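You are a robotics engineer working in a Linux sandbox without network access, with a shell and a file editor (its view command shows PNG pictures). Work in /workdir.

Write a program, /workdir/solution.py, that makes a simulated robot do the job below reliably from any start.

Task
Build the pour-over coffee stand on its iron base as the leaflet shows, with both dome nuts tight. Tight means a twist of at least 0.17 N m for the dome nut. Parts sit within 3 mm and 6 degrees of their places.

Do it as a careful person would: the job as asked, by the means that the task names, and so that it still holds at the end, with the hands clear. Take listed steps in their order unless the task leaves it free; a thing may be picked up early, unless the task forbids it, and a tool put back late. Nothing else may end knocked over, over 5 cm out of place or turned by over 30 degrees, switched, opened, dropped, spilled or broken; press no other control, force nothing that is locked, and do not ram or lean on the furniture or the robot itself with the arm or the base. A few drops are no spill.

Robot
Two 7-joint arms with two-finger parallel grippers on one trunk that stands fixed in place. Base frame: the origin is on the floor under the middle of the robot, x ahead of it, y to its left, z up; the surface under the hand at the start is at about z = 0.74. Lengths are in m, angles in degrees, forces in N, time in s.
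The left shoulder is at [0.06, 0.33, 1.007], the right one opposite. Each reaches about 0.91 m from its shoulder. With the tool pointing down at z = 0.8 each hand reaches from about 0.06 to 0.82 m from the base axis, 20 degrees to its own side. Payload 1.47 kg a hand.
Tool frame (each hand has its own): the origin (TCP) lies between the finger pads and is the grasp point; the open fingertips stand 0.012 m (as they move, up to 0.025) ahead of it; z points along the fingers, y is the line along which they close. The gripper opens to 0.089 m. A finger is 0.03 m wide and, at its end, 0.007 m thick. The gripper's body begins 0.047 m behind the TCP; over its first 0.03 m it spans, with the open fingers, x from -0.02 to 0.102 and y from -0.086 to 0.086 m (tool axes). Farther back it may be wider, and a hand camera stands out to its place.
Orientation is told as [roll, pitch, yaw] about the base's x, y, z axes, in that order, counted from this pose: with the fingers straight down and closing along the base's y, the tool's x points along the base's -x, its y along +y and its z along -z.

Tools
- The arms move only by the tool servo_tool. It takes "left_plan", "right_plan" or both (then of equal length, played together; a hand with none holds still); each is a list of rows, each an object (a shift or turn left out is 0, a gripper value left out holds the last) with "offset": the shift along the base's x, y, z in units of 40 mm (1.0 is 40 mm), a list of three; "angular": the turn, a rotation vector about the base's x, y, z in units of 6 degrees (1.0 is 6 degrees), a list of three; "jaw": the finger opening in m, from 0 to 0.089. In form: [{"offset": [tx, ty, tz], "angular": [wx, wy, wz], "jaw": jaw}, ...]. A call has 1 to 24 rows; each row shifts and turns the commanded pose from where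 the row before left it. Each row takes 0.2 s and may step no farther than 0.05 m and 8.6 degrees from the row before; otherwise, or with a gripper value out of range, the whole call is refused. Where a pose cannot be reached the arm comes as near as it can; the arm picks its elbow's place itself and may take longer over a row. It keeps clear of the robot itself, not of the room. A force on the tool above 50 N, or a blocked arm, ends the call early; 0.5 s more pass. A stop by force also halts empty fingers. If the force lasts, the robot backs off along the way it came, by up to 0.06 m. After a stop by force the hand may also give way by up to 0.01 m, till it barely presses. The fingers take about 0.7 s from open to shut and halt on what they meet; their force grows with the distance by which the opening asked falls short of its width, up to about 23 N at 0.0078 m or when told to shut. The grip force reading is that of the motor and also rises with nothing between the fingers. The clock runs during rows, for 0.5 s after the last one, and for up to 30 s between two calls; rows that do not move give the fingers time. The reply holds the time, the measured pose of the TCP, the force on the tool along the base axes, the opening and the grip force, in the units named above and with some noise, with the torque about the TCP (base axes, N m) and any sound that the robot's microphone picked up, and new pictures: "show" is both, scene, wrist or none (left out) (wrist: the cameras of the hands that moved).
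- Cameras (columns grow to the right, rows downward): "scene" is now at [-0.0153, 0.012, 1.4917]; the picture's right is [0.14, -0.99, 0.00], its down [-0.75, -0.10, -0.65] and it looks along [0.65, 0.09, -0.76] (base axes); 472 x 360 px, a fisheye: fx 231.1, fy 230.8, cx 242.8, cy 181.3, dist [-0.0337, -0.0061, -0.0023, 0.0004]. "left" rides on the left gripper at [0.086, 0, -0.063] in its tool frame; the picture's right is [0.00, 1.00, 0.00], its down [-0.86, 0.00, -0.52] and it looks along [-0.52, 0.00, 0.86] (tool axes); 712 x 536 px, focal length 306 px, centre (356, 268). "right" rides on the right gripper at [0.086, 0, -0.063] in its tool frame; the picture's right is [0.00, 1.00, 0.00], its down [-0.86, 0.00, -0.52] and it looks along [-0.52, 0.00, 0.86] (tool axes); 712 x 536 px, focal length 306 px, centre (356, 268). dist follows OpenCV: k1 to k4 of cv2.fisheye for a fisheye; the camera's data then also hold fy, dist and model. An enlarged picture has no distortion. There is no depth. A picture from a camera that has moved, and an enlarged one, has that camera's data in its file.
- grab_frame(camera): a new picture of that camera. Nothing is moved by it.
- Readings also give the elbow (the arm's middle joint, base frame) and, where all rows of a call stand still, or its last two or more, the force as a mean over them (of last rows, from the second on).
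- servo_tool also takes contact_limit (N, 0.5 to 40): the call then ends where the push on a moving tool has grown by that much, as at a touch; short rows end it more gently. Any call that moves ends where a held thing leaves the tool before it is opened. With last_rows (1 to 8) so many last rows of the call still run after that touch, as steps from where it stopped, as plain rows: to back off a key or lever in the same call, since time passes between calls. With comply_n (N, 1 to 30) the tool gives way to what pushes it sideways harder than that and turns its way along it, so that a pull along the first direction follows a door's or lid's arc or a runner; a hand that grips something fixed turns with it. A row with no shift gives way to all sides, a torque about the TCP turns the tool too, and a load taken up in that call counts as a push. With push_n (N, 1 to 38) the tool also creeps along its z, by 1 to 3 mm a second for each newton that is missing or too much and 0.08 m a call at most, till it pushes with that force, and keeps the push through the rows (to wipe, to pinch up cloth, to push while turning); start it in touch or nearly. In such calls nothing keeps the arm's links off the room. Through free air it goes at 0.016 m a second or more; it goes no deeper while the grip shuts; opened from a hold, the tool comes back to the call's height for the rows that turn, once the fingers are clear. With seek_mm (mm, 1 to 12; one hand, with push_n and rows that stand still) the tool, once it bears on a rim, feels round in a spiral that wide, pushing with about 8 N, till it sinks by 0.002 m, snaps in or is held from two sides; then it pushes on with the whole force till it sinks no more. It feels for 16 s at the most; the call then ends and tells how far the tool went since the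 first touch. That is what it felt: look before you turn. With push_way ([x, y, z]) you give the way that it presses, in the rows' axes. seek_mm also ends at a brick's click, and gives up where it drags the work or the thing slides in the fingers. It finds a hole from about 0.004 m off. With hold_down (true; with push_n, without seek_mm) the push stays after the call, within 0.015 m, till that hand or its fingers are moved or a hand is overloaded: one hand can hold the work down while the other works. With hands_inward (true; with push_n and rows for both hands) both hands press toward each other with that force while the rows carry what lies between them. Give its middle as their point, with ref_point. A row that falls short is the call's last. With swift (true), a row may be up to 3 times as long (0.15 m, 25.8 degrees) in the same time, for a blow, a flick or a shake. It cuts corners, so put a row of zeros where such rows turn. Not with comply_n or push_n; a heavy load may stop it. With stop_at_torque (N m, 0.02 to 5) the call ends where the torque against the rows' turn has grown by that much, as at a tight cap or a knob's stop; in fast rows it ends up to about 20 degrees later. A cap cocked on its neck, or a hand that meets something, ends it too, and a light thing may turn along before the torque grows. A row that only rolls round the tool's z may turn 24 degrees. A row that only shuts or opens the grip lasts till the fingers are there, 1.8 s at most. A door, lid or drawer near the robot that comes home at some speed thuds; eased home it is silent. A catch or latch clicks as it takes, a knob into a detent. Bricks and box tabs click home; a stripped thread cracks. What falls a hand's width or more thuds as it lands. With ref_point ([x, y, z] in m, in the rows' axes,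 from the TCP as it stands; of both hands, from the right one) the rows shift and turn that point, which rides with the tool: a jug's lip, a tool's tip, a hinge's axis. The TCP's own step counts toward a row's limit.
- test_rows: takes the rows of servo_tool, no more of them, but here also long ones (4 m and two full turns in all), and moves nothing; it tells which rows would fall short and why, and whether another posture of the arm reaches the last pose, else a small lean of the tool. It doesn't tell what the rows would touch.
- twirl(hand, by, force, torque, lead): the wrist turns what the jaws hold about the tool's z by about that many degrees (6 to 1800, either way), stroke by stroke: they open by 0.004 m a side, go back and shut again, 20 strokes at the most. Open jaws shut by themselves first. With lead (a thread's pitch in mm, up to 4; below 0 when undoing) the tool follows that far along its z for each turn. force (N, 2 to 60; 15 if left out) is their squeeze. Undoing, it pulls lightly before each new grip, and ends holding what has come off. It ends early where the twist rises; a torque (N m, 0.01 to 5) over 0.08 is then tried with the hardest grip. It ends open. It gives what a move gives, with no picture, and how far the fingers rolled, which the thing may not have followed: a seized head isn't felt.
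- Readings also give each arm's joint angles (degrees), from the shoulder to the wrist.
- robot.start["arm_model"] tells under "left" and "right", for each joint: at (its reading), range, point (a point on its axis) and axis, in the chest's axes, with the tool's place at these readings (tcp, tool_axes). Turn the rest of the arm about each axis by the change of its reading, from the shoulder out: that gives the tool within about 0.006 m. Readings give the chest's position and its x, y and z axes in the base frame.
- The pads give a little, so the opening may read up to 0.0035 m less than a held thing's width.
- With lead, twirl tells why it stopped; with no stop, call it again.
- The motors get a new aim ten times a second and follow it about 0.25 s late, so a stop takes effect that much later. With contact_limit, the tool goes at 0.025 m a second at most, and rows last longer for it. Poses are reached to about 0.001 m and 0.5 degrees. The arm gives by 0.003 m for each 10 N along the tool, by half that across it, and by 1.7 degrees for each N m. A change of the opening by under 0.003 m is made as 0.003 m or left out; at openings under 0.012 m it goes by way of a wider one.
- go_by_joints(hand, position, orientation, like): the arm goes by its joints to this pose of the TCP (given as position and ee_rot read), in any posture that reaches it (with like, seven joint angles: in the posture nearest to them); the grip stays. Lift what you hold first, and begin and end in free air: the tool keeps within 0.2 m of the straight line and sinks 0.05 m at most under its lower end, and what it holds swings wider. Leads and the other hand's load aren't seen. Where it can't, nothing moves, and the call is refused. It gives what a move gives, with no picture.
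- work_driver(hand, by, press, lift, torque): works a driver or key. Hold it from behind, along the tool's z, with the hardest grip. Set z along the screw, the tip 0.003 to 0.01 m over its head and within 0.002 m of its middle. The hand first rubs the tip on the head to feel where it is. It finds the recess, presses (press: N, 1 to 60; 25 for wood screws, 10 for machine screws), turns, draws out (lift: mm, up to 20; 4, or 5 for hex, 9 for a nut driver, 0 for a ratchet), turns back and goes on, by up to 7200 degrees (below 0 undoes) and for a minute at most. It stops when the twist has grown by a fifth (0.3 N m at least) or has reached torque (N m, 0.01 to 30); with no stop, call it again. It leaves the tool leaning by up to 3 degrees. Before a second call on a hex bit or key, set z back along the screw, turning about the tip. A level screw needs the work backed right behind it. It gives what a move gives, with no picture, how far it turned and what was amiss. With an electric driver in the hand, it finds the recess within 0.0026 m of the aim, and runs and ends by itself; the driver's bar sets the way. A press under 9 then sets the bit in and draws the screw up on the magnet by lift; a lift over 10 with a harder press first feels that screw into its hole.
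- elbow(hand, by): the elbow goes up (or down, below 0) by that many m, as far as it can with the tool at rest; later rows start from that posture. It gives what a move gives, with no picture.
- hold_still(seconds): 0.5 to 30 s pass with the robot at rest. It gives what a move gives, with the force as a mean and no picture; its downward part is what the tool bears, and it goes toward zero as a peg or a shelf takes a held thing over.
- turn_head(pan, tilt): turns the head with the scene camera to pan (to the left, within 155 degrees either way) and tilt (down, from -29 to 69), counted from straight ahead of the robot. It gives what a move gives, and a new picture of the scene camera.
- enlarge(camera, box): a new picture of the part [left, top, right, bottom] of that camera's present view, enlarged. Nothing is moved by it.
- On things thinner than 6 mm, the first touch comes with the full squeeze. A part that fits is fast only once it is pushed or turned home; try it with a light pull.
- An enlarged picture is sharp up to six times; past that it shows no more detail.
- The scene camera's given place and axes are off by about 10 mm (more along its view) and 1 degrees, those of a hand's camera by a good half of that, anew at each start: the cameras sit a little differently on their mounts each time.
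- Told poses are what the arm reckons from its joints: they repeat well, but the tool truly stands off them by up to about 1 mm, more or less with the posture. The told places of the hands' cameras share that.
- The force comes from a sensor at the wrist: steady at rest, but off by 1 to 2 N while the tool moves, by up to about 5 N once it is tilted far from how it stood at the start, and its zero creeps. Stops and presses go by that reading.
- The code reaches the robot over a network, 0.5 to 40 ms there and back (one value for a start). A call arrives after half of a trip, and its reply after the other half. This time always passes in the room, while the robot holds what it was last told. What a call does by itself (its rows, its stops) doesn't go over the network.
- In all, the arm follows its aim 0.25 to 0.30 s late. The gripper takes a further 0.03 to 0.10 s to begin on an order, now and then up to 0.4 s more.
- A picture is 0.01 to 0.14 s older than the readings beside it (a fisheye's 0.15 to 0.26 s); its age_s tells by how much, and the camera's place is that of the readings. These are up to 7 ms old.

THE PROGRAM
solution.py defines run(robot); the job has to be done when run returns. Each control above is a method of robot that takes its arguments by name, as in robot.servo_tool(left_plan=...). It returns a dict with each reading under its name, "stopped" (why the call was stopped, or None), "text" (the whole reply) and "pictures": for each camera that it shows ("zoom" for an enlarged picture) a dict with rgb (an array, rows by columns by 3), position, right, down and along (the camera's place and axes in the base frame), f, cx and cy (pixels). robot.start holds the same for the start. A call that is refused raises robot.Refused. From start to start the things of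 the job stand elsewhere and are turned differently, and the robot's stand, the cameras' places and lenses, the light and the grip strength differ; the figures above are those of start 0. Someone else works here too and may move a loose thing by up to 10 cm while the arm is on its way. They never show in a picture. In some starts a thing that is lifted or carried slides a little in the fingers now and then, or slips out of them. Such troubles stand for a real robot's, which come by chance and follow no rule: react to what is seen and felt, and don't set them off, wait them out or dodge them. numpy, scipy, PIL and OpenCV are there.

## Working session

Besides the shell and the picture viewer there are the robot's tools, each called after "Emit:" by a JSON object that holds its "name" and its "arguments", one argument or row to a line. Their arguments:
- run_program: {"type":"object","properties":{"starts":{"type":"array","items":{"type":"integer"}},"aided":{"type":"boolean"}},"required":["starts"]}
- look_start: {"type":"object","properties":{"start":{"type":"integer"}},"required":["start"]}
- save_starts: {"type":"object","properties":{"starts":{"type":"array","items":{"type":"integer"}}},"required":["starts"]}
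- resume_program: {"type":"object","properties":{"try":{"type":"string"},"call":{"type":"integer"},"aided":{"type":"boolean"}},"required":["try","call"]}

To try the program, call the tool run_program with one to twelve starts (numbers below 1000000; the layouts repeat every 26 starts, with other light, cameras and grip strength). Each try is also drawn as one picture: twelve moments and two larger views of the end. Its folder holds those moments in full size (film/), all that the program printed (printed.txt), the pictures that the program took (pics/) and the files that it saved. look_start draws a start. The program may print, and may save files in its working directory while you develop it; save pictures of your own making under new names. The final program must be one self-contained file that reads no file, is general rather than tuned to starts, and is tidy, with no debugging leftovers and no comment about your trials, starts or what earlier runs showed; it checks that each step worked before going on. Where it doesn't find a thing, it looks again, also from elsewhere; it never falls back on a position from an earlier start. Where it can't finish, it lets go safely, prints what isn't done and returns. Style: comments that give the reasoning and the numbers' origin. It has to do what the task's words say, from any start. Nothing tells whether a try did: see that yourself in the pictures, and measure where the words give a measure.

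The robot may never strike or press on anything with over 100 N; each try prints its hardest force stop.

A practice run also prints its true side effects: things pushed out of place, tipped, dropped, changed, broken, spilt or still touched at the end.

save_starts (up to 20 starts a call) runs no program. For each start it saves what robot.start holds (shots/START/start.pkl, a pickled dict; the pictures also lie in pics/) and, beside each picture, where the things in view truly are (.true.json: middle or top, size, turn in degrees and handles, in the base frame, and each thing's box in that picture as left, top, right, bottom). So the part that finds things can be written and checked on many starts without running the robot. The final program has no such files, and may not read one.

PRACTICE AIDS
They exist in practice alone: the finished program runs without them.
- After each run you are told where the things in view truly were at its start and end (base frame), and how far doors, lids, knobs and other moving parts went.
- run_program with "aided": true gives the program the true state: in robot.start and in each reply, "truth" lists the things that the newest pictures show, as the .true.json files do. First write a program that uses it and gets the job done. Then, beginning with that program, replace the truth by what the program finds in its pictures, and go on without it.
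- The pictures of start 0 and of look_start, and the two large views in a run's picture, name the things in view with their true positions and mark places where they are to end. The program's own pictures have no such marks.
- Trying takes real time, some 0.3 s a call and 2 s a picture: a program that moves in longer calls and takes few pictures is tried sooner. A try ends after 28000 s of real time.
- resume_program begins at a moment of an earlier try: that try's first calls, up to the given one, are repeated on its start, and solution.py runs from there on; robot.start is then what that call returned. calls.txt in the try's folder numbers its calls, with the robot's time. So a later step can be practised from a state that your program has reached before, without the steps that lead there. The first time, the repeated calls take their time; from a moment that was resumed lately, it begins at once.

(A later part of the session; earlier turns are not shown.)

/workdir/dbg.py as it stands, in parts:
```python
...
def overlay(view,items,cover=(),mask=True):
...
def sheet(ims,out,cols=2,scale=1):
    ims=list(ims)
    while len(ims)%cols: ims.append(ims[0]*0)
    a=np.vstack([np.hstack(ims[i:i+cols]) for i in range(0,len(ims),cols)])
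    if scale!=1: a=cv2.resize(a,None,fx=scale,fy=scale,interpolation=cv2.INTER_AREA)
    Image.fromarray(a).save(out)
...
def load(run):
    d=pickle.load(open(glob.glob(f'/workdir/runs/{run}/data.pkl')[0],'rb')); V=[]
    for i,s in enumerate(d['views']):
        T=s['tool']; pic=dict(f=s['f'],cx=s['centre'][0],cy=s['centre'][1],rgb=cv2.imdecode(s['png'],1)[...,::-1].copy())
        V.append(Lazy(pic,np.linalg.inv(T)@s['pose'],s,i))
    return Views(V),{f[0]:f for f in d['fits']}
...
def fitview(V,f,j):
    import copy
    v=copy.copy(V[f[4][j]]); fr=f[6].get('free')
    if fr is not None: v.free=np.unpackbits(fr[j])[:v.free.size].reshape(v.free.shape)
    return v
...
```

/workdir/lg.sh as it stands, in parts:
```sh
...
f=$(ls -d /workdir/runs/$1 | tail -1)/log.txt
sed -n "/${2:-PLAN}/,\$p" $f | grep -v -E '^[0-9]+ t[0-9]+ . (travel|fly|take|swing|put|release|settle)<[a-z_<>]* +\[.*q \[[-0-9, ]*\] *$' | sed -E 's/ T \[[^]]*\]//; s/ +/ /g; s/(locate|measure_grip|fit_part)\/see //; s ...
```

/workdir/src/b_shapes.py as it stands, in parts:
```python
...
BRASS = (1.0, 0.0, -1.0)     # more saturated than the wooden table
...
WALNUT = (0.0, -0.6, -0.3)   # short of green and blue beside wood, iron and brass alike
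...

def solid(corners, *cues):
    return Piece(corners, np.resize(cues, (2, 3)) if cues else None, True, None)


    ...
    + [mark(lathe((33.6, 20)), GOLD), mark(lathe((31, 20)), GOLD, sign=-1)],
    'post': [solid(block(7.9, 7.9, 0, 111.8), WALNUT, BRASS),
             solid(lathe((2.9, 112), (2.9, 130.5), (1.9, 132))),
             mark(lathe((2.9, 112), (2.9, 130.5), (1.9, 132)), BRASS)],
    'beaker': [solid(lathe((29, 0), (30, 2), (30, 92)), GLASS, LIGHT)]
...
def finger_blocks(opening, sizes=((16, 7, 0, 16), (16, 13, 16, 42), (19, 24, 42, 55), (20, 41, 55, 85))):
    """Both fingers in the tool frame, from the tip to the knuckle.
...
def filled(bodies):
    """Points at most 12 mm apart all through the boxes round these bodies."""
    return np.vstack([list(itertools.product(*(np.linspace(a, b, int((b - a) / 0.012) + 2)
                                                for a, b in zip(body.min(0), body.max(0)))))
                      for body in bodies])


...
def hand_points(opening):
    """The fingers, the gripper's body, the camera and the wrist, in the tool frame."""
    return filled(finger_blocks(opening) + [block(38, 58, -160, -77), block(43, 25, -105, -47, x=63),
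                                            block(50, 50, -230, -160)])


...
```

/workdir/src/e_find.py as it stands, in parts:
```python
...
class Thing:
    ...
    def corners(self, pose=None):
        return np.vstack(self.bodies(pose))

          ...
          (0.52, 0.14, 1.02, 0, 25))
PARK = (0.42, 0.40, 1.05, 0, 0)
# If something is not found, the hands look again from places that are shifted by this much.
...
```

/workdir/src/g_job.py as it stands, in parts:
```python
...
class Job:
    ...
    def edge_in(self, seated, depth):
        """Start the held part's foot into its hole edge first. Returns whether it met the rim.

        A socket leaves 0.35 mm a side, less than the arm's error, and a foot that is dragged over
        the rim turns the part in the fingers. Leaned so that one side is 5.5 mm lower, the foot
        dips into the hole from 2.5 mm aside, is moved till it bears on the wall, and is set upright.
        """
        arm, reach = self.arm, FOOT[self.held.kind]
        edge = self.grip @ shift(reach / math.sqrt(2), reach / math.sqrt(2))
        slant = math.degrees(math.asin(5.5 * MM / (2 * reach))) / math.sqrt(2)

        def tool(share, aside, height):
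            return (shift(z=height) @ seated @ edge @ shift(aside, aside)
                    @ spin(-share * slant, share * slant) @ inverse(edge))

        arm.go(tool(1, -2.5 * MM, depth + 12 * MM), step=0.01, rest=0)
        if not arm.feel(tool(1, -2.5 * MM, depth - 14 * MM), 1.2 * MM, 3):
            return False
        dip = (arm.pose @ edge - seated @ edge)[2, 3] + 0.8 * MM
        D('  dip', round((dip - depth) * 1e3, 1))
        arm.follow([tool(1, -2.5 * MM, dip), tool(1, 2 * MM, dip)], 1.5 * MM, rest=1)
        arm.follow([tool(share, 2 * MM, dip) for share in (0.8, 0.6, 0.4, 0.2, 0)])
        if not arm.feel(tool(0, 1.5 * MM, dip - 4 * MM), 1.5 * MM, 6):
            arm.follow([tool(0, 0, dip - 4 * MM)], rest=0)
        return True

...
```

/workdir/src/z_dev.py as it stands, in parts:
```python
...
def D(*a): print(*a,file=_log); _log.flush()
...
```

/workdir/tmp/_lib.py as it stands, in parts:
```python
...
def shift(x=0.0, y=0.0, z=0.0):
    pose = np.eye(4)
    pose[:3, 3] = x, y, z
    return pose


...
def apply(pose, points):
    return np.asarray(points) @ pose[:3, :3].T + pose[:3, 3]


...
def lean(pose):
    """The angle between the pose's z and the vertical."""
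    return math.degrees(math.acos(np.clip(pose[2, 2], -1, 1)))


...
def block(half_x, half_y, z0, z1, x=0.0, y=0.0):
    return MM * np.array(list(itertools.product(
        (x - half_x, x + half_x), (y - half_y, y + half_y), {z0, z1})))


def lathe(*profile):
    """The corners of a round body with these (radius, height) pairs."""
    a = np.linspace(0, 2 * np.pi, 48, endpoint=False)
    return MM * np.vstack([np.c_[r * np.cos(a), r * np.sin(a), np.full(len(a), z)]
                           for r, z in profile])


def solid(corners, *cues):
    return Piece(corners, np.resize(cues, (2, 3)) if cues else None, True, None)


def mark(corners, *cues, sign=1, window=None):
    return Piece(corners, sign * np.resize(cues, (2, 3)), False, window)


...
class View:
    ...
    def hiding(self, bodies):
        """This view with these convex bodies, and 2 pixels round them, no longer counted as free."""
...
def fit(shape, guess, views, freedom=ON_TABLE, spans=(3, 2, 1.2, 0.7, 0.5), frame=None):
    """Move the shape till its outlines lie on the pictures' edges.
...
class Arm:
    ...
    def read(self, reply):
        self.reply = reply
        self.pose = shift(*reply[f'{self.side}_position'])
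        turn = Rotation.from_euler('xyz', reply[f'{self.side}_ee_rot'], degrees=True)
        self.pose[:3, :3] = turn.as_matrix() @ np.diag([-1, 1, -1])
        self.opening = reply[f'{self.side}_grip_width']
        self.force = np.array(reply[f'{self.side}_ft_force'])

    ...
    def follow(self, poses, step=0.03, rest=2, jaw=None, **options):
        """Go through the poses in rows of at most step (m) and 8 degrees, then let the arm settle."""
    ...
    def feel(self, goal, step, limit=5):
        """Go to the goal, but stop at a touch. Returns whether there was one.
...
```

```bash
cd /workdir && grep -h "^PLAN\|TROUBLE\|^FOUND\|  left\|  dip\|GRIP\|SITS\|^real" runs/012_start5/log.txt; python3 -c "
import pickle
d=pickle.load(open('shots/0/start.pkl','rb'))
print(d['arm_model']['left'])
"
```

```text
PLAN post left 4.7 0 270 (764.4 20.3 747.8) yaw -1.7 lean 0.0
  GRIP [-3.3 -0.7  2.3] [-0.   0.5 -0. ]
  dip -4.4
  left True True -2.7 [ 0.84 -0.01]
  SITS post 0.83 301 (-0.1 -0.3 -3.6) yaw -1.3 lean 1.7
PLAN post left 12.8 0 270 (766.7 80.1 747.9) yaw 1.0 lean 0.0
  GRIP [-4.3 -0.7  2.9] [0.1 0.7 0.1]
  dip -5.2
  left True True 20.31 [1.94 1.14]
  GRIP [ 0.8 -0.2  0.6] [ 0.  -2.5  0. ]
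  dip -5.6
  left True True -0.54 [ 0.94 -0.4 ]
  SITS post 0.83 288 (-0.2 -0.1 -6.8) yaw 0.7 lean 3.4
PLAN beaker right 10.3 15 330 (597.1 92.5 740.2) yaw -0.7 lean 0.0
  GRIP [-0.2 -1.  -0.1] [0.  0.1 0. ]
  left True True 1.02 [-0.3  -0.03]
  SITS beaker 0.89 722 (-0.4 1.3 0.8) yaw 0.3 lean 0.1
PLAN bridge left 1.4 180 180 (546.3 -56.2 753.3) yaw 95.4 lean 0.0
  GRIP [ 0.2 -0.1  0. ] [ 0.1 -0.5 -0. ]
  left True True 0.44 [-0.04  0.81]
  SITS bridge 0.97 444 (-0.6 -0.2 0.4) yaw -0.1 lean 0.7
PLAN nut right 12.6 45 90 (410.8 19.4 740.2) yaw -0.4 lean 0.0
  GRIP [ 0.6 -0.6 -0.1] [ 0.1 -0.4 -0. ]
  left True True 7.36 [ 0.35 -0.65]
  SITS nut 0.45 126 (0.2 0.1 2.7) yaw 0.1 lean 0.2
PLAN nut left 12.0 330 60 (502.6 128.1 739.8) yaw 0.2 lean 0.0
  GRIP [ 0.2  0.3 -0.4] [-0.   0.5  0. ]
  left True True 7.28 [ 0.28 -0.69]
  SITS nut 0.54 127 (0.0 -0.5 2.1) yaw 0.2 lean 0.2
PLAN dripper right 12.8 15 150 (452.0 -230.4 739.3) yaw -0.3 lean 0.0
  GRIP [-0.5  0.3  0. ] [ 0.2 -0.1  0. ]
  left True True 1.53 [-0.34  0.51]
  SITS dripper 0.85 747 (-0.4 0.1 0.7) yaw 0.1 lean 0.1
PLAN filter right 12.6 60 0 (618.9 -272.6 738.7) yaw 0.8 lean 0.0
  GRIP [ 2.3 -0.7  0.5] [-0.1 -1.4 -0. ]
  left True True 0.4 [-0.03  1.39]
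  SITS filter 0.93 575 (0.5 0.7 0.9) yaw 0.3 lean 0.2
  SITS base 1.0 132 (-0.1 -0.1 -0.2) yaw 0.1 lean 0.2
  SITS post 0.84 51 (0.0 -0.2 2.8) yaw -0.4 lean 0.4
  SITS post 0.81 57 (-0.1 0.1 -5.5) yaw 0.1 lean 0.3
  SITS beaker 0.92 130 (0.2 -0.0 3.2) yaw -0.0 lean 1.7
  SITS bridge 0.93 123 (-0.1 0.1 0.3) yaw 0.0 lean 0.5
  SITS nut 0.56 32 (0.1 0.0 2.5) yaw 0.0 lean 0.2
  SITS nut 0.75 32 (0.0 -0.2 1.8) yaw -0.0 lean 0.1
  SITS dripper 1.0 34 (-0.0 -0.0 -0.3) yaw 0.0 lean 0.3
  SITS filter 0.93 217 (0.4 0.3 0.6) yaw -0.0 lean 0.3
real 837.6191010475159
{'at': [37.1, -24.16, -16.7, 128.12, -6.97, 75.19, -156.42], 'range': [[-175.0, 175.0], [-116.0, 118.0], [-175.0, 175.0], [-3.0, 181.0], [-175.0, 175.0], [-95.0, 178.0], [-175.0, 175.0]], 'point': [[0.06, 0.33, 0.0], [0.06, 0.33, 0.0], [-0.0357, 0.4023, 0.2673], [0.01, 0.3867, 0.2879], [0.3353, 0.255, 0.275], [0.3353, 0.255, 0.275], [0.405, 0.2245, 0.1781]], 'axis': [[0.0, 0.0, -1.0], [0.6032, 0.7976, 0.0], [0.3265, -0.2469, -0.9124], [0.3687, 0.9221, -0.1176], [-0.8862, 0.3869, 0.2547], [0.4, 0.9165, -0.0003], [-0.0007, 0.0006, 1.0]], 'slides': [False, False, False, False, False, False, False], 'tcp': [0.4051, 0.2244, 0.0283], 'tool_axes': [[-1.0, -0.0001, -0.0007], [-0.0001, 1.0, -0.0006], [0.0007, -0.0006, -1.0]]}
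```

```bash
cd /workdir && grep -n "TROUBLE" -B6 runs/012_start2/log.txt | cut -c1-420 | tail -42
```

```text
264-  fit#72 locate/see nut v[58, 59] sup 0.00 n 191 moved [0. 0. 0.] (388.4 196.5 739.3) yaw 60.0 lean 0.0
265:TROUBLE the nut is not where it was
--
283-FOUND nut (384.3 258.8 739.3) yaw 0.2 lean 0.0 0.94 was (389.4 192.5 739.3) yaw 60.0 lean 0.0
284-FOUND nut (675.1 200.5 739.3) yaw -0.1 lean 0.0 0.67 was (675.5 201.4 740.1) yaw -0.5 lean 1.9
285-PLAN nut right 12.0 60 90 (384.3 258.8 739.3) yaw 0.2 lean 0.0
286-242 t327 R swing<fly  [389.1, 256.0, 1020.7] F [4.3, -8.0, 0.6] T [0.66, 0.33, -0.62] jaw 39.9/0 q [53, 42, 15, 49, -10, 84, 5]  
287-243 t328 R swing<fly  [389.4, 256.0, 1020.9] F [4.5, -7.7, 1.1] T [0.65, 0.34, -0.6] jaw 39.9/0 q [53, 42, 15, 50, -9, 84, 5]  
288-244 t329 R swing<fly  [387.9, 256.8, 1020.4] F [7.7, -9.8, 1.5] T [0.89, 0.56, -0.91] jaw 39.9/0 q [53, 42, 15, 49, -10, 85, 5]  
289:TROUBLE the right arm ended 4 mm from its aim (None)
--
308-FOUND nut (384.5 259.2 739.3) yaw 0.1 lean 0.0 0.98 was (384.3 258.8 739.3) yaw 60.2 lean 0.0
309-FOUND nut (675.3 200.7 739.3) yaw -0.1 lean 0.0 0.64 was (675.1 200.5 739.3) yaw -0.1 lean 0.0
310-PLAN nut right 12.0 60 90 (384.5 259.2 739.3) yaw 0.1 lean 0.0
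311-263 t356 R swing<fly  [390.2, 255.9, 1020.2] F [3.6, -7.0, 0.2] T [0.57, 0.3, -0.52] jaw 39.9/0 q [52, 42, 15, 49, -10, 84, 5]  
312-264 t357 R swing<fly  [390.0, 256.3, 1020.1] F [3.6, -7.0, 0.4] T [0.58, 0.3, -0.49] jaw 39.9/0 q [52, 42, 15, 50, -9, 84, 5]  
313-265 t358 R swing<fly  [388.8, 257.0, 1020.4] F [6.9, -9.2, 0.5] T [0.76, 0.53, -0.84] jaw 39.9/0 q [53, 43, 15, 48, -10, 85, 5]  
314:TROUBLE the right arm ended 5 mm from its aim (None)
--
333-FOUND nut (384.3 258.9 739.3) yaw 0.1 lean 0.0 0.94 was (384.5 259.2 739.3) yaw 60.1 lean 0.0
334-FOUND nut (675.2 200.4 739.2) yaw -0.0 lean 0.0 0.64 was (675.3 200.7 739.3) yaw -0.1 lean 0.0
335-PLAN nut right 12.0 60 90 (384.3 258.9 739.3) yaw 0.1 lean 0.0
336-284 t386 R swing<fly  [390.5, 256.3, 1020.3] F [3.4, -6.5, 0.6] T [0.55, 0.27, -0.48] jaw 39.9/0 q [53, 43, 14, 48, -9, 85, 5]  
337-285 t387 R swing<fly  [390.3, 256.5, 1020.1] F [3.4, -6.5, 0.7] T [0.56, 0.26, -0.46] jaw 39.9/0 q [53, 43, 14, 48, -9, 85, 5]  
338-286 t388 R swing<fly  [388.4, 257.0, 1020.2] F [8.0, -7.4, 0.5] T [0.62, 0.63, -0.84] jaw 39.9/0 q [53, 43, 14, 48, -9, 85, 5]  
339:TROUBLE the right arm ended 5 mm from its aim (None)
--
358-FOUND nut (384.3 259.0 739.3) yaw 0.1 lean 0.0 0.98 was (384.3 258.9 739.3) yaw 60.1 lean 0.0
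359-FOUND nut (675.4 200.4 739.3) yaw -0.2 lean 0.0 0.63 was (675.2 200.4 739.2) yaw -0.0 lean 0.0
360-PLAN nut right 12.0 60 90 (384.3 259.0 739.3) yaw 0.1 lean 0.0
361-305 t417 R swing<fly  [390.3, 256.0, 1020.3] F [3.8, -6.5, 0.1] T [0.53, 0.32, -0.52] jaw 39.9/0 q [53, 42, 14, 49, -9, 85, 5]  
362-306 t418 R swing<fly  [390.1, 256.1, 1020.2] F [3.5, -6.8, 0.3] T [0.56, 0.29, -0.49] jaw 39.9/0 q [53, 42, 14, 49, -9, 84, 5]  
363-307 t419 R swing<fly  [388.3, 257.3, 1020.6] F [6.6, -10.0, 0.5] T [0.82, 0.53, -0.84] jaw 39.9/0 q [53, 43, 14, 47, -10, 85, 5]  
364:TROUBLE the right arm ended 4 mm from its aim (None)
--
383-FOUND nut (384.1 259.3 739.3) yaw -0.1 lean 0.0 0.94 was (384.3 259.0 739.3) yaw 60.1 lean 0.0
384-FOUND nut (675.2 200.5 739.2) yaw -0.2 lean 0.0 0.63 was (675.4 200.4 739.3) yaw -0.2 lean 0.0
385-PLAN nut right 12.0 60 90 (384.1 259.3 739.3) yaw -0.1 lean 0.0
386-326 t446 R swing<fly  [388.5, 255.6, 1020.3] F [4.0, -7.8, 1.0] T [0.67, 0.3, -0.61] jaw 39.9/0 q [53, 42, 15, 50, -10, 84, 6]  
387-327 t447 R swing<fly  [388.4, 255.9, 1020.2] F [3.7, -7.8, 0.5] T [0.66, 0.27, -0.58] jaw 39.9/0 q [53, 42, 15, 50, -10, 84, 6]  
388-328 t448 R swing<fly  [388.0, 258.3, 1020.5] F [6.0, -11.8, 0.8] T [0.96, 0.46, -0.88] jaw 39.9/0 q [53, 43, 15, 47, -10, 86, 5]  
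389:TROUBLE the right arm ended 4 mm from its aim (None)
```

```bash
cd /workdir && for s in 0 1 2 5; do echo == $s; grep -h "edge_in\|  left\|  dip\|GRIP" runs/012_start$s/log.txt | head -40 | awk '/beaker/{exit} {print}' | sed -E 's/ q \[[^]]*\]//; s/\{.contact_limit.: [0-9.]*\}//; s/stopped in row ([0-9]+) \([a-z]+ hand\): TOUCH/touch\1/; s/ +/ /g' | cut -c1-170 | head -${N:-24}; done
```

```text
== 0
 GRIP [-3.2 0.3 2. ] [-0.1 0.5 -0. ]
64 t83 L edge_in<put [686.1, 136.3, 892.5] F [0.1, -0.2, -0.5] T [0.0, -0.02, 0.04] jaw 16.1/23 
65 t87 L feel<edge_in [686.1, 135.8, 875.0] F [0.0, -0.2, 0.1] T [-0.01, -0.09, 0.05] jaw 16.1/23 STOP touch18 
 dip -4.6
66 t89 L edge_in<put [689.3, 138.8, 875.3] F [-2.6, -1.7, 0.2] T [-0.18, 0.09, 0.03] jaw 16.1/23 
67 t91 L edge_in<put [672.5, 121.6, 876.7] F [0.7, -1.4, 1.0] T [-0.06, -0.11, 0.06] jaw 16.1/23 
68 t92 L feel<edge_in [672.1, 121.3, 873.2] F [1.9, -0.9, 0.9] T [-0.07, -0.18, 0.04] jaw 16.1/23 
69 t93 L edge_in<put [670.9, 120.4, 871.9] F [2.0, 0.0, 0.7] T [0.01, -0.21, 0.04] jaw 16.1/23 
 left True True -2.73 [0.16 0.25]
 GRIP [-3.5 0.5 2.1] [0.1 0.6 0.1]
97 t130 L edge_in<put [686.6, -18.2, 891.0] F [-0.3, -0.7, -0.3] T [0.07, -0.06, 0.08] jaw 16.1/23 
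98 t134 L feel<edge_in [688.2, -16.8, 874.5] F [0.2, -0.1, 0.4] T [-0.03, -0.03, 0.04] jaw 16.1/23 STOP touch18 
 dip -4.1
99 t136 L edge_in<put [691.0, -14.0, 875.1] F [-2.5, -1.4, 0.0] T [-0.13, 0.17, 0.03] jaw 16.1/23 
100 t138 L edge_in<put [675.3, -29.6, 877.7] F [0.8, 0.4, 2.8] T [0.07, -0.14, 0.04] jaw 16.1/23 
101 t140 L feel<edge_in [675.0, -29.9, 877.6] F [0.5, 1.1, 5.9] T [0.15, -0.12, 0.05] jaw 16.1/23 
102 t141 L edge_in<put [674.6, -30.3, 877.8] F [0.7, 2.0, 7.0] T [0.2, -0.17, 0.05] jaw 16.1/23 
 left True True 21.56 [2.06 2.24]
 GRIP [0.6 0. 0.4] [ 0. -1.6 0. ]
110 t148 L edge_in<put [687.1, -16.6, 891.9] F [-0.2, -0.4, -0.4] T [0.03, -0.06, 0.07] jaw 16.1/23 
111 t153 L feel<edge_in [687.7, -16.2, 870.0] F [0.4, 0.0, 0.8] T [0.11, -0.01, 0.05] jaw 16.1/23 STOP touch19 
 dip -8.6
112 t155 L edge_in<put [689.5, -15.1, 869.7] F [-2.6, -2.7, -1.3] T [-0.13, 0.27, 0.04] jaw 16.1/23 
113 t157 L edge_in<put [674.2, -30.8, 871.9] F [0.1, -3.0, -0.1] T [-0.3, -0.05, 0.04] jaw 16.1/23 
== 1
 GRIP [-3.8 0.2 2.4] [0.1 0.5 0.1]
65 t84 L edge_in<put [669.8, -41.9, 893.1] F [0.2, -0.2, 0.2] T [0.02, 0.05, 0.01] jaw 15.9/29 
66 t88 L feel<edge_in [670.0, -42.0, 874.9] F [0.2, -0.3, 0.9] T [0.01, 0.06, 0.02] jaw 15.9/28 STOP touch17 
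 dip -4.3
67 t90 L edge_in<put [672.2, -38.9, 875.1] F [-2.8, -0.9, 1.2] T [-0.11, 0.35, -0.02] jaw 15.9/28 
68 t92 L edge_in<put [656.4, -54.1, 877.9] F [1.4, 0.0, 3.4] T [0.09, 0.13, 0.03] jaw 15.9/28 
69 t94 L feel<edge_in [656.0, -54.6, 877.7] F [1.1, 0.7, 7.5] T [0.21, 0.14, 0.05] jaw 15.9/27 
70 t94 L edge_in<put [655.4, -55.0, 877.6] F [1.9, 0.6, 7.5] T [0.21, 0.02, 0.04] jaw 15.9/28 
 left True True 20.75 [0.86 0.47]
 GRIP [0.9 0. 0.2] [ 0.1 -2. 0.1]
77 t101 L edge_in<put [668.2, -41.3, 892.4] F [0.3, 0.2, 0.5] T [-0.01, 0.1, -0.02] jaw 15.9/28 
78 t105 L feel<edge_in [668.3, -41.2, 874.5] F [0.4, -0.2, 1.3] T [0.01, 0.08, 0.03] jaw 15.9/28 STOP touch18 
 dip -4.3
79 t107 L edge_in<put [671.0, -38.5, 875.1] F [-2.7, -1.8, 0.7] T [-0.15, 0.31, 0.0] jaw 15.9/28 
80 t109 L edge_in<put [655.3, -52.4, 877.9] F [1.4, -0.1, 4.1] T [0.11, 0.11, 0.05] jaw 15.9/28 
81 t110 L feel<edge_in [655.2, -53.1, 877.8] F [0.1, 0.6, 7.9] T [0.21, 0.2, 0.05] jaw 15.9/28 
82 t111 L edge_in<put [654.5, -53.7, 877.5] F [2.2, 1.2, 7.6] T [0.23, 0.02, 0.06] jaw 15.9/28 
 left True True 21.34 [3.01 3.09]
 GRIP [-0. 0. 1.] [-0. -1.6 -0. ]
90 t119 L edge_in<put [667.4, -41.5, 892.3] F [0.4, 0.2, 0.6] T [-0.01, 0.11, -0.01] jaw 15.9/28 
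91 t123 L feel<edge_in [667.1, -41.3, 874.6] F [0.2, 0.2, 1.4] T [-0.03, 0.06, 0.0] jaw 15.9/28 STOP touch19 
 dip -5.0
92 t125 L edge_in<put [670.0, -38.8, 875.4] F [-1.7, -1.6, -0.3] T [-0.16, 0.25, 0.0] jaw 15.9/28 
93 t127 L edge_in<put [653.1, -55.0, 876.3] F [0.5, -1.8, 1.0] T [-0.08, 0.24, 0.03] jaw 15.9/28 
== 2
 GRIP [-3.5 -0.1 2.1] [0.2 0.5 0.1]
65 t81 R edge_in<put [683.9, 132.5, 892.2] F [0.1, 0.1, -0.3] T [-0.03, -0.03, 0.0] jaw 15.8/28 
66 t85 R feel<edge_in [684.1, 132.4, 874.4] F [0.4, 0.2, 0.9] T [-0.03, -0.03, 0.0] jaw 15.8/28 STOP touch19 
 dip -4.8
67 t87 R edge_in<put [685.7, 133.7, 875.6] F [-1.1, -0.6, 2.4] T [-0.15, 0.08, -0.02] jaw 15.8/28 ['right hand out of reach, approached as far as the arm can: row 6 (row 
68 t89 R edge_in<put [669.2, 116.1, 875.5] F [0.4, 0.7, -0.2] T [0.02, -0.09, -0.03] jaw 15.8/28 
69 t90 R feel<edge_in [668.8, 115.9, 872.6] F [1.6, 1.7, 0.8] T [0.11, -0.22, -0.03] jaw 15.8/28 
70 t91 R edge_in<put [667.5, 115.1, 872.5] F [3.2, 2.9, 0.5] T [0.22, -0.34, -0.03] jaw 15.8/28 
 left True True -3.14 [-2.42 -2.47]
 GRIP [-1. -0. 0.1] [-0.1 0.4 -0. ]
100 t132 L edge_in<put [689.8, -17.8, 890.2] F [-0.4, 0.2, -0.2] T [-0.02, -0.06, 0.01] jaw 15.8/28 
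101 t136 L feel<edge_in [690.3, -17.1, 873.9] F [-0.1, 0.4, 0.4] T [-0.04, -0.05, 0.0] jaw 15.8/28 STOP touch16 
 dip -3.0
102 t138 L edge_in<put [692.6, -14.5, 874.3] F [-3.0, -1.3, -0.4] T [-0.18, 0.16, -0.01] jaw 15.8/28 
103 t140 L edge_in<put [677.7, -31.4, 876.0] F [-1.1, -2.5, 0.0] T [-0.33, 0.07, -0.03] jaw 15.8/28 
104 t141 L feel<edge_in [676.9, -31.5, 872.2] F [0.3, -1.8, 0.3] T [-0.23, -0.08, -0.02] jaw 15.8/28 
105 t142 L edge_in<put [676.4, -32.3, 870.8] F [1.9, -0.5, -0.5] T [-0.12, -0.18, -0.02] jaw 15.8/28 
 left True True -1.07 [1.4 0.08]
 GRIP [ 0.9 -0.4 0. ] [ 0.1 -0.2 0. ]
 left True True 1.47 [-0.06 -0.95]
 GRIP [-0.3 -0.3 0.4] [-0. -0.6 -0.3]
 left True True 0.18 [ 0.18 -0.65]
 GRIP [-0.2 -0.1 0.4] [ 0. -0.2 -0. ]
== 5
 GRIP [-3.3 -0.7 2.3] [-0. 0.5 -0. ]
64 t79 L edge_in<put [684.7, -124.3, 891.7] F [0.6, -0.7, -1.0] T [0.08, 0.04, 0.04] jaw 16.1/21 
65 t83 L feel<edge_in [684.9, -124.5, 875.1] F [0.6, -0.6, -0.3] T [0.05, 0.01, 0.04] jaw 16.1/21 STOP touch16 
 dip -4.4
66 t85 L edge_in<put [687.7, -121.5, 875.5] F [-1.5, -3.0, -0.9] T [-0.1, 0.19, 0.06] jaw 16.1/21 
67 t87 L edge_in<put [672.6, -138.3, 877.8] F [0.9, -1.7, 0.7] T [-0.04, -0.08, 0.04] jaw 16.1/20 
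68 t88 L feel<edge_in [672.1, -139.4, 872.3] F [0.2, -1.8, -0.8] T [0.02, -0.04, 0.09] jaw 16.1/21 
69 t89 L edge_in<put [671.2, -140.3, 872.5] F [1.9, -0.2, -0.8] T [0.15, -0.17, 0.08] jaw 16.1/21 
 left True True -2.7 [ 0.84 -0.01]
 GRIP [-4.3 -0.7 2.9] [0.1 0.7 0.1]
97 t128 L edge_in<put [677.6, 28.5, 893.6] F [0.4, -0.5, -0.8] T [0.06, 0.01, 0.03] jaw 16.1/21 
98 t132 L feel<edge_in [678.2, 27.8, 875.4] F [0.3, -0.9, -0.3] T [0.12, -0.03, 0.07] jaw 16.1/20 STOP touch18 
 dip -5.2
99 t134 L edge_in<put [681.2, 31.2, 875.8] F [-1.1, -2.9, -0.5] T [-0.13, 0.2, 0.05] jaw 16.1/20 
100 t136 L edge_in<put [665.7, 14.4, 878.7] F [1.3, -0.3, 2.0] T [0.09, -0.12, 0.04] jaw 16.1/21 
101 t138 L feel<edge_in [665.8, 13.8, 878.7] F [0.3, 0.2, 5.3] T [0.27, -0.06, 0.09] jaw 16.1/21 
102 t138 L edge_in<put [665.6, 13.3, 878.7] F [0.7, 1.0, 5.2] T [0.31, -0.12, 0.07] jaw 16.1/21 
 left True True 20.31 [1.94 1.14]
 GRIP [ 0.8 -0.2 0.6] [ 0. -2.5 0. ]
109 t145 L edge_in<put [677.6, 26.8, 893.9] F [0.6, -0.5, -1.0] T [0.06, 0.02, 0.03] jaw 16.1/21 
110 t149 L feel<edge_in [677.2, 27.5, 875.3] F [0.7, -0.6, -0.1] T [0.05, 0.02, 0.04] jaw 16.1/20 STOP touch18 
 dip -5.6
111 t151 L edge_in<put [680.8, 30.6, 875.6] F [-1.5, -2.8, -0.4] T [-0.04, 0.19, 0.08] jaw 16.1/21 
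112 t153 L edge_in<put [665.0, 12.8, 878.4] F [1.1, -0.4, 2.2] T [0.16, -0.09, 0.07] jaw 16.1/21 
```

```bash
cd /workdir && grep "fit#" runs/012_start5/log.txt | head -22 | cut -c1-150; python3 - <<'E'
import dbg,numpy as np,cv2
L=dbg.L
V,F=dbg.load('012_start5'); ims=[]
n=[k for k,f in F.items() if f[1]=='post']
print(n)
f=F[13]; v=V[f[4][0]]
x=dbg.overlay(dbg.fitview(V,f,0),[('post',f[7])],mask=False)
ims.append(cv2.resize(v.rgb[290:470,240:480],(712,536),interpolation=cv2.INTER_CUBIC))
ims.append(cv2.resize(x[290:470,240:480],(712,536),interpolation=cv2.INTER_CUBIC))
ims.append(V[f[4][1]].rgb); ims.append(dbg.overlay(dbg.fitview(V,f,1),[('post',f[7])],mask=False))
dbg.sheet(ims,'tmp/a.png',2)
E
```

```text
  fit#1 look_round/find_parts base v[0, 1, 2, 3, 4, 5, 6] sup 0.97 n 2899 moved [-0.2  0.  -0.3] (664.3 -65.0 739.7) yaw 93.0 lean 0.0
  fit#2 look_round/find_parts base v[7, 8, 9, 10, 11, 12, 13] sup 0.97 n 3272 moved [ 0.4 -0.1 -0.6] (664.9 -65.2 739.4) yaw 92.8 lean 0.0
  fit#3 expect/see dripper v[14] sup 0.00 n 0 moved [0. 0. 0.] (448.0 -234.4 739.3) yaw -0.3 lean 0.0
  fit#4 expect/see filter v[14] sup 0.94 n 105 moved [-0.1  0.8  0.3] (618.8 -271.8 739.4) yaw -0.1 lean 0.0
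  fit#5 expect/see bridge v[14] sup 0.88 n 17 moved [-0.6  0.3  0. ] (545.7 -55.8 753.7) yaw 95.7 lean 0.0
  fit#6 expect/see post v[14] sup 0.80 n 55 moved [-0.2  0.4  0. ] (766.5 80.5 748.0) yaw -0.5 lean 0.0
  fit#7 expect/see post v[14] sup 0.90 n 41 moved [ 0.1 -0.2  0.1] (763.5 20.2 747.9) yaw -2.2 lean 0.0
  fit#8 expect/see beaker v[14] sup 0.81 n 122 moved [ 0.8 -0.1  0.2] (596.9 91.4 740.4) yaw -0.0 lean 0.0
  fit#9 expect/see nut v[14] sup 0.00 n 0 moved [0. 0. 0.] (498.6 124.1 740.1) yaw 0.2 lean 0.0
  fit#10 expect/see nut v[14] sup 0.00 n 0 moved [0. 0. 0.] (406.8 15.4 740.2) yaw -0.4 lean 0.0
  fit#11 locate/see post v[15, 16] sup 0.90 n 243 moved [-0.4 -0.1  0.8] (764.0 20.2 748.7) yaw -2.3 lean 0.0
  fit#12 take/see post v[17] sup 0.83 n 130 moved [ 0.  -0.1 -0. ] (764.0 20.1 748.6) yaw -2.2 lean 0.0
  fit#13 put/measure_grip post v[18, 19] sup 0.95 n 146 moved [-0.6  0.6 -3.8] (643.9 -141.1 788.7) yaw 2.7 lean 0.6
  fit#14 locate/see base v[18, 19] sup 0.99 n 886 moved [-0.3 -0.1 -0.3] (664.2 -65.1 739.7) yaw 93.0 lean 0.0
  fit#15 locate/see base v[20] sup 1.00 n 355 moved [ 0.2 -0.1 -0.3] (664.4 -65.2 739.4) yaw 93.0 lean 0.0
  fit#16 fit_part/sits post v[20, 21] sup 0.83 n 301 moved [-0.  -0.3 -3.6] (668.4 -141.4 749.8) yaw 1.4 lean 1.7
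  fit#17 expect/see dripper v[22] sup 0.00 n 0 moved [0. 0. 0.] (448.0 -234.4 739.3) yaw -0.3 lean 0.0
  fit#18 expect/see filter v[22] sup 0.96 n 27 moved [ 0.3 -0.2  0. ] (619.2 -271.8 739.1) yaw 0.8 lean 0.0
  fit#19 expect/see bridge v[22] sup 1.00 n 6 moved [-0.4 -0.2  0. ] (547.0 -56.4 753.7) yaw 95.4 lean 0.0
  fit#20 expect/see post v[22] sup 1.00 n 41 moved [0.  0.1 0.1] (766.7 80.2 748.0) yaw -1.3 lean 0.0
  fit#21 expect/see beaker v[22] sup 0.84 n 118 moved [0.6 0.  0. ] (597.7 91.5 740.2) yaw -1.5 lean 0.0
  fit#22 expect/see nut v[22] sup 0.00 n 0 moved [0. 0. 0.] (498.6 124.1 740.1) yaw 0.2 lean 0.0
[6, 7, 11, 12, 13, 16, 20, 24, 25, 26, 28, 31, 93, 94]
```

View /workdir/tmp/a.png

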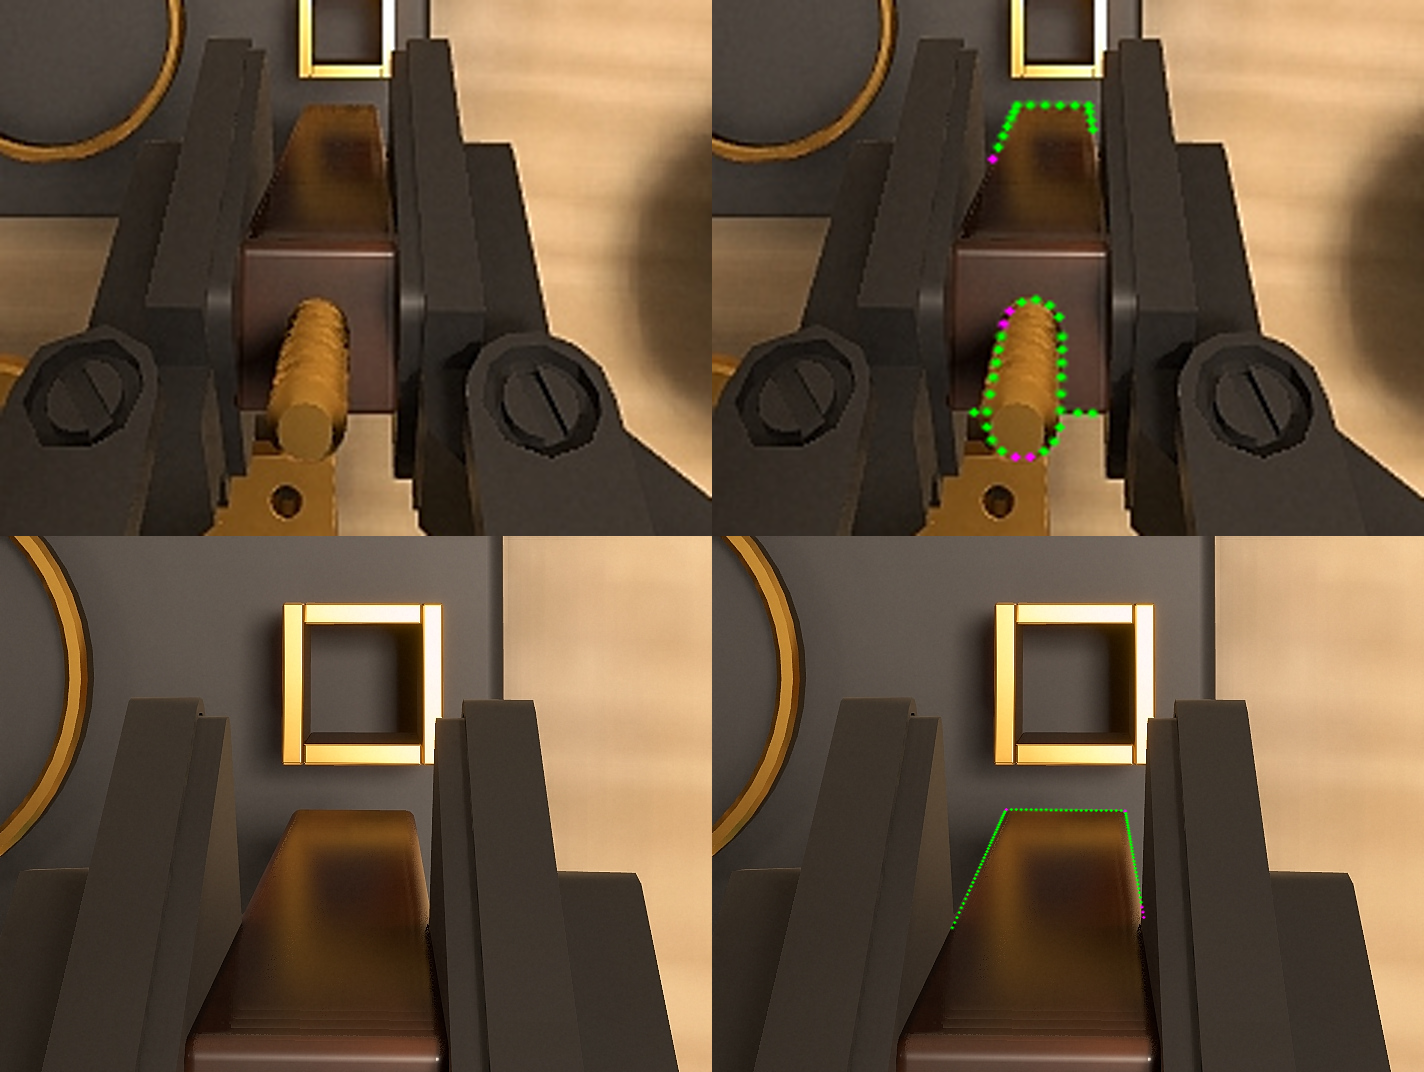

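```bash
cd /workdir && cat > tmp/t8.py <<'E'
import sys,re; sys.path.insert(0,'.')
from dbg import *
import itertools
MM=1e-3
cases=[]
for s in (0,1,2,5):
    V,F=load(f'012_start{s}'); prev=''
    for l in open(f'runs/012_start{s}/log.txt'):
        m=re.match(r'  fit#(\d+) (\S+) post',l)
        if not m: continue
        n,who=int(m[1]),m[2]
        if (who=='put/measure_grip' and prev=='take/see') or who in('fit_part/sits','locate/see'):
            f=F[n]; cases.append((s,who,f,[fitview(V,f,j) for j in range(len(f[4]))]))
        prev=who
def rounded(w,r,z0,z1):
    d=np.array([v for v in itertools.product((-1,0,1),repeat=3) if any(v)],float)
    d/=np.linalg.norm(d,axis=1,keepdims=True); P=[]
    for c in itertools.product((-1,1),repeat=3):
        for v in d:
            if (v*c>=0).all(): P.append([c[0]*(w-r),c[1]*(w-r),(z0+r,z1-r)[c[2]>0]]+r*v)
    return np.array(P)*MM
for w,r,sr,tip in [(7.9,.01,2.9,(130.5,1.9)),(8,1.2,2.9,(130.5,1.9)),(8,1.5,3,(129,2)),(8,1.2,3,(129,2)),(8,1.,3,(129,2)),(7.9,1.2,2.9,(129,2))]:
    stud=L.lathe((sr,112),(sr,tip[0]),(tip[1],132))
    sh=[L.solid(rounded(w,r,0,112),L.WALNUT,L.BRASS),L.solid(stud),L.mark(stud,L.BRASS)]
    out={}
    for s,who,f,vs in cases:
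        k={a:b for a,b in f[6].items() if a!='free'}
        a=f[5] if who!='locate/see' else (L.UPRIGHT,)
        if who=='fit_part/sits': vs=[v.hiding([L.apply(f[3],L.block(12,12,0,24))]) for v in vs]
        res=L.fit(sh,f[3],vs,*a,**k)
        d=np.linalg.inv(f[3])@res.pose
        out.setdefault(who,[]).append([res.support,d[2,3]*1e3,L.lean(d)])
    print(w,r,sr,tip)
    for who,v in out.items():
        v=np.array(v); print('   ',who,'sup %.2f'%v[:,0].mean(),'z',v[:,1].round(1),'lean %.1f'%v[:,2].mean())
E
python3 tmp/t8.py
```

```text
7.9 0.01 2.9 (130.5, 1.9)
    locate/see sup 0.91 z [ 0.  -0.4  0.4  1.9 -1.4 -1.5  1.5  0.9] lean 0.0
    put/measure_grip sup 0.96 z [-3.7 -3.9 -4.4 -4.6 -3.7 -0.3 -4.4 -5. ] lean 0.6
    fit_part/sits sup 0.96 z [-4.8 -2.6 -2.8 -3.  -2.7 -3.8 -4.  -4.4] lean 1.5
8 1.2 2.9 (130.5, 1.9)
    locate/see sup 0.93 z [-0.  -0.4  0.2  2.3 -1.6 -1.2  0.5 -0.3] lean 0.0
    put/measure_grip sup 0.97 z [-1.5 -1.6 -1.2 -1.7 -0.9  2.  -0.9 -1.7] lean 0.3
    fit_part/sits sup 0.96 z [0.6 1.3 0.9 0.5 0.5 0.6 1.  0.7] lean 0.2
8 1.5 3 (129, 2)
    locate/see sup 0.92 z [ 0.8  0.3  0.5  2.8 -1.  -0.7  0.7  0.5] lean 0.0
    put/measure_grip sup 0.97 z [-0.8 -0.9 -0.  -0.9  0.1  3.2  0.3  0.1] lean 0.2
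    fit_part/sits sup 0.95 z [2.3 2.5 2.2 2.1 1.9 2.3 2.7 2.6] lean 0.8
8 1.2 3 (129, 2)
    locate/see sup 0.93 z [ 0.  -0.5 -0.4  2.4 -1.6 -1.4  0.5 -0.3] lean 0.0
    put/measure_grip sup 0.96 z [-1.5 -1.6 -1.4 -2.  -0.6  2.  -1.2 -1.1] lean 0.3
    fit_part/sits sup 0.96 z [0.4 0.9 0.6 0.3 0.4 0.5 0.9 0.5] lean 0.1
8 1.0 3 (129, 2)
    locate/see sup 0.93 z [-0.4 -0.9 -0.9  1.8 -2.  -1.8  0.7 -0.4] lean 0.0
    put/measure_grip sup 0.97 z [-2.  -2.4 -2.1 -2.5 -1.2  1.2 -1.6 -2.6] lean 0.4
    fit_part/sits sup 0.96 z [-0.8 -0.1 -0.3 -0.9 -0.6 -0.7 -0.4 -0.7] lean 0.4
7.9 1.2 2.9 (129, 2)
    locate/see sup 0.93 z [1.8 1.4 2.1 3.9 0.4 0.5 2.2 1.8] lean 0.0
    put/measure_grip sup 0.97 z [-0.3 -0.3  0.2 -0.1  1.1  3.5  0.7  0.7] lean 0.2
    fit_part/sits sup 0.95 z [2.6 3.1 2.9 2.3 2.4 2.5 2.9 2.5] lean 0.9
```

```bash
cd /workdir && python3 - <<'E'
import re
def sub(f,a,b):
    s=open(f).read(); assert s.count(a)==1,(f,a,s.count(a)); open(f,'w').write(s.replace(a,b))
sub('src/b_shapes.py','''def solid(corners, *cues):''','''def rounded(corners, radius):
    """The body, grown all round by the radius."""
    ways = np.array([way for way in itertools.product((-1, 0, 1), repeat=3) if any(way)])
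    grown = np.vstack(corners[:, None] + MM * radius * ways / np.linalg.norm(ways, axis=1, keepdims=True))
    return grown[ConvexHull(grown).vertices]


def solid(corners, *cues):''')
sub('src/b_shapes.py','''    'post': [solid(block(7.9, 7.9, 0, 111.8), WALNUT, BRASS),
             solid(lathe((2.9, 112), (2.9, 130.5), (1.9, 132))),
             mark(lathe((2.9, 112), (2.9, 130.5), (1.9, 132)), BRASS)],''','''    'post': [solid(rounded(block(6.8, 6.8, 1.2, 110.8), 1.2), WALNUT, BRASS),
             solid(lathe((3, 112), (3, 129), (2, 132))),
             mark(lathe((3, 112), (3, 129), (2, 132)), BRASS)],''')
sub('src/b_shapes.py','''    """The fingers, the gripper's body, the camera and the wrist, in the tool frame."""
    return filled(finger_blocks(opening) + [block(38, 58, -160, -77), block(43, 25, -105, -47, x=63),
                                            block(50, 50, -230, -160)])''','''    """The hand in the tool frame, as measured with the other hand's camera."""
    return filled(finger_blocks(opening) + [
        block(12, 56 + 0.37 * opening / MM, -68, -30),                      # knuckles
        block(26, 54, -85, -47), block(39, 54, -160, -85),                  # body
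        block(13, 18, -121, -77, x=-43),                                    # cable box
        block(25, 9, -125, -85, x=55), block(21, 17, -100, -55, x=91),      # bracket and camera
        block(50, 50, -260, -160)])                                         # wrist''')
sub('src/e_find.py','PARK = (0.42, 0.40, 1.05, 0, 0)','PARK = (0.32, 0.62, 1.05, 45, 0)  # beyond the other hand\'s reach')
sub('src/g_job.py','''        edge = self.grip @ shift(reach / math.sqrt(2), reach / math.sqrt(2))''','''        edge = self.grip @ shift(reach / math.sqrt(2), reach / math.sqrt(2))''')
sub('src/g_job.py','''        dip = (arm.pose @ edge - seated @ edge)[2, 3] + 0.8 * MM
        D('  dip', round((dip - depth) * 1e3, 1))
        arm.follow([tool(1, -2.5 * MM, dip), tool(1, 2 * MM, dip)], 1.5 * MM, rest=1)
        arm.follow([tool(share, 2 * MM, dip) for share in (0.8, 0.6, 0.4, 0.2, 0)])
        if not arm.feel(tool(0, 1.5 * MM, dip - 4 * MM), 1.5 * MM, 6):
            arm.follow([tool(0, 0, dip - 4 * MM)], rest=0)
        return True''','''        dip = (arm.pose @ edge - seated @ edge)[2, 3] + 0.3 * MM
        D('  dip', round((dip - depth) * 1e3, 1))
        arm.follow([tool(1, 1.2 * MM, dip)], 1.5 * MM, rest=1)
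        # The part gives way in the fingers, so the push against the wall has to go on all the while.
        arm.follow([tool(share, (3 - 1.8 * share) * MM, dip) for share in (0.85, 0.7, 0.55, 0.4, 0.2, 0)])
        if not arm.feel(tool(0, 2.5 * MM, dip - 4 * MM), 1.5 * MM, 5):
            arm.follow([tool(0, 0.5 * MM, dip - 4 * MM)], rest=0)
        return True''')
E
grep -n "finger_blocks" src/*.py
```

```text
src/b_shapes.py:93:def finger_blocks(opening, sizes=((16, 7, 0, 16), (16, 13, 16, 42), (19, 24, 42, 55), (20, 41, 55, 85))):
src/b_shapes.py:113:    return filled(finger_blocks(opening) + [
src/c_vision.py:26:        self.free = self.hiding([apply(self.tool, b) for b in finger_blocks(self.opening)]).free
src/e_find.py:100:    shape = [solid(corners, DARK) for corners in finger_blocks(arm.opening, ((14.3, 1.5, 1.2, 38),))]
src/e_find.py:101:    shape += [solid(corners) for corners in finger_blocks(arm.opening + 3 * MM, ((18, 30, -1, 90),))]
```

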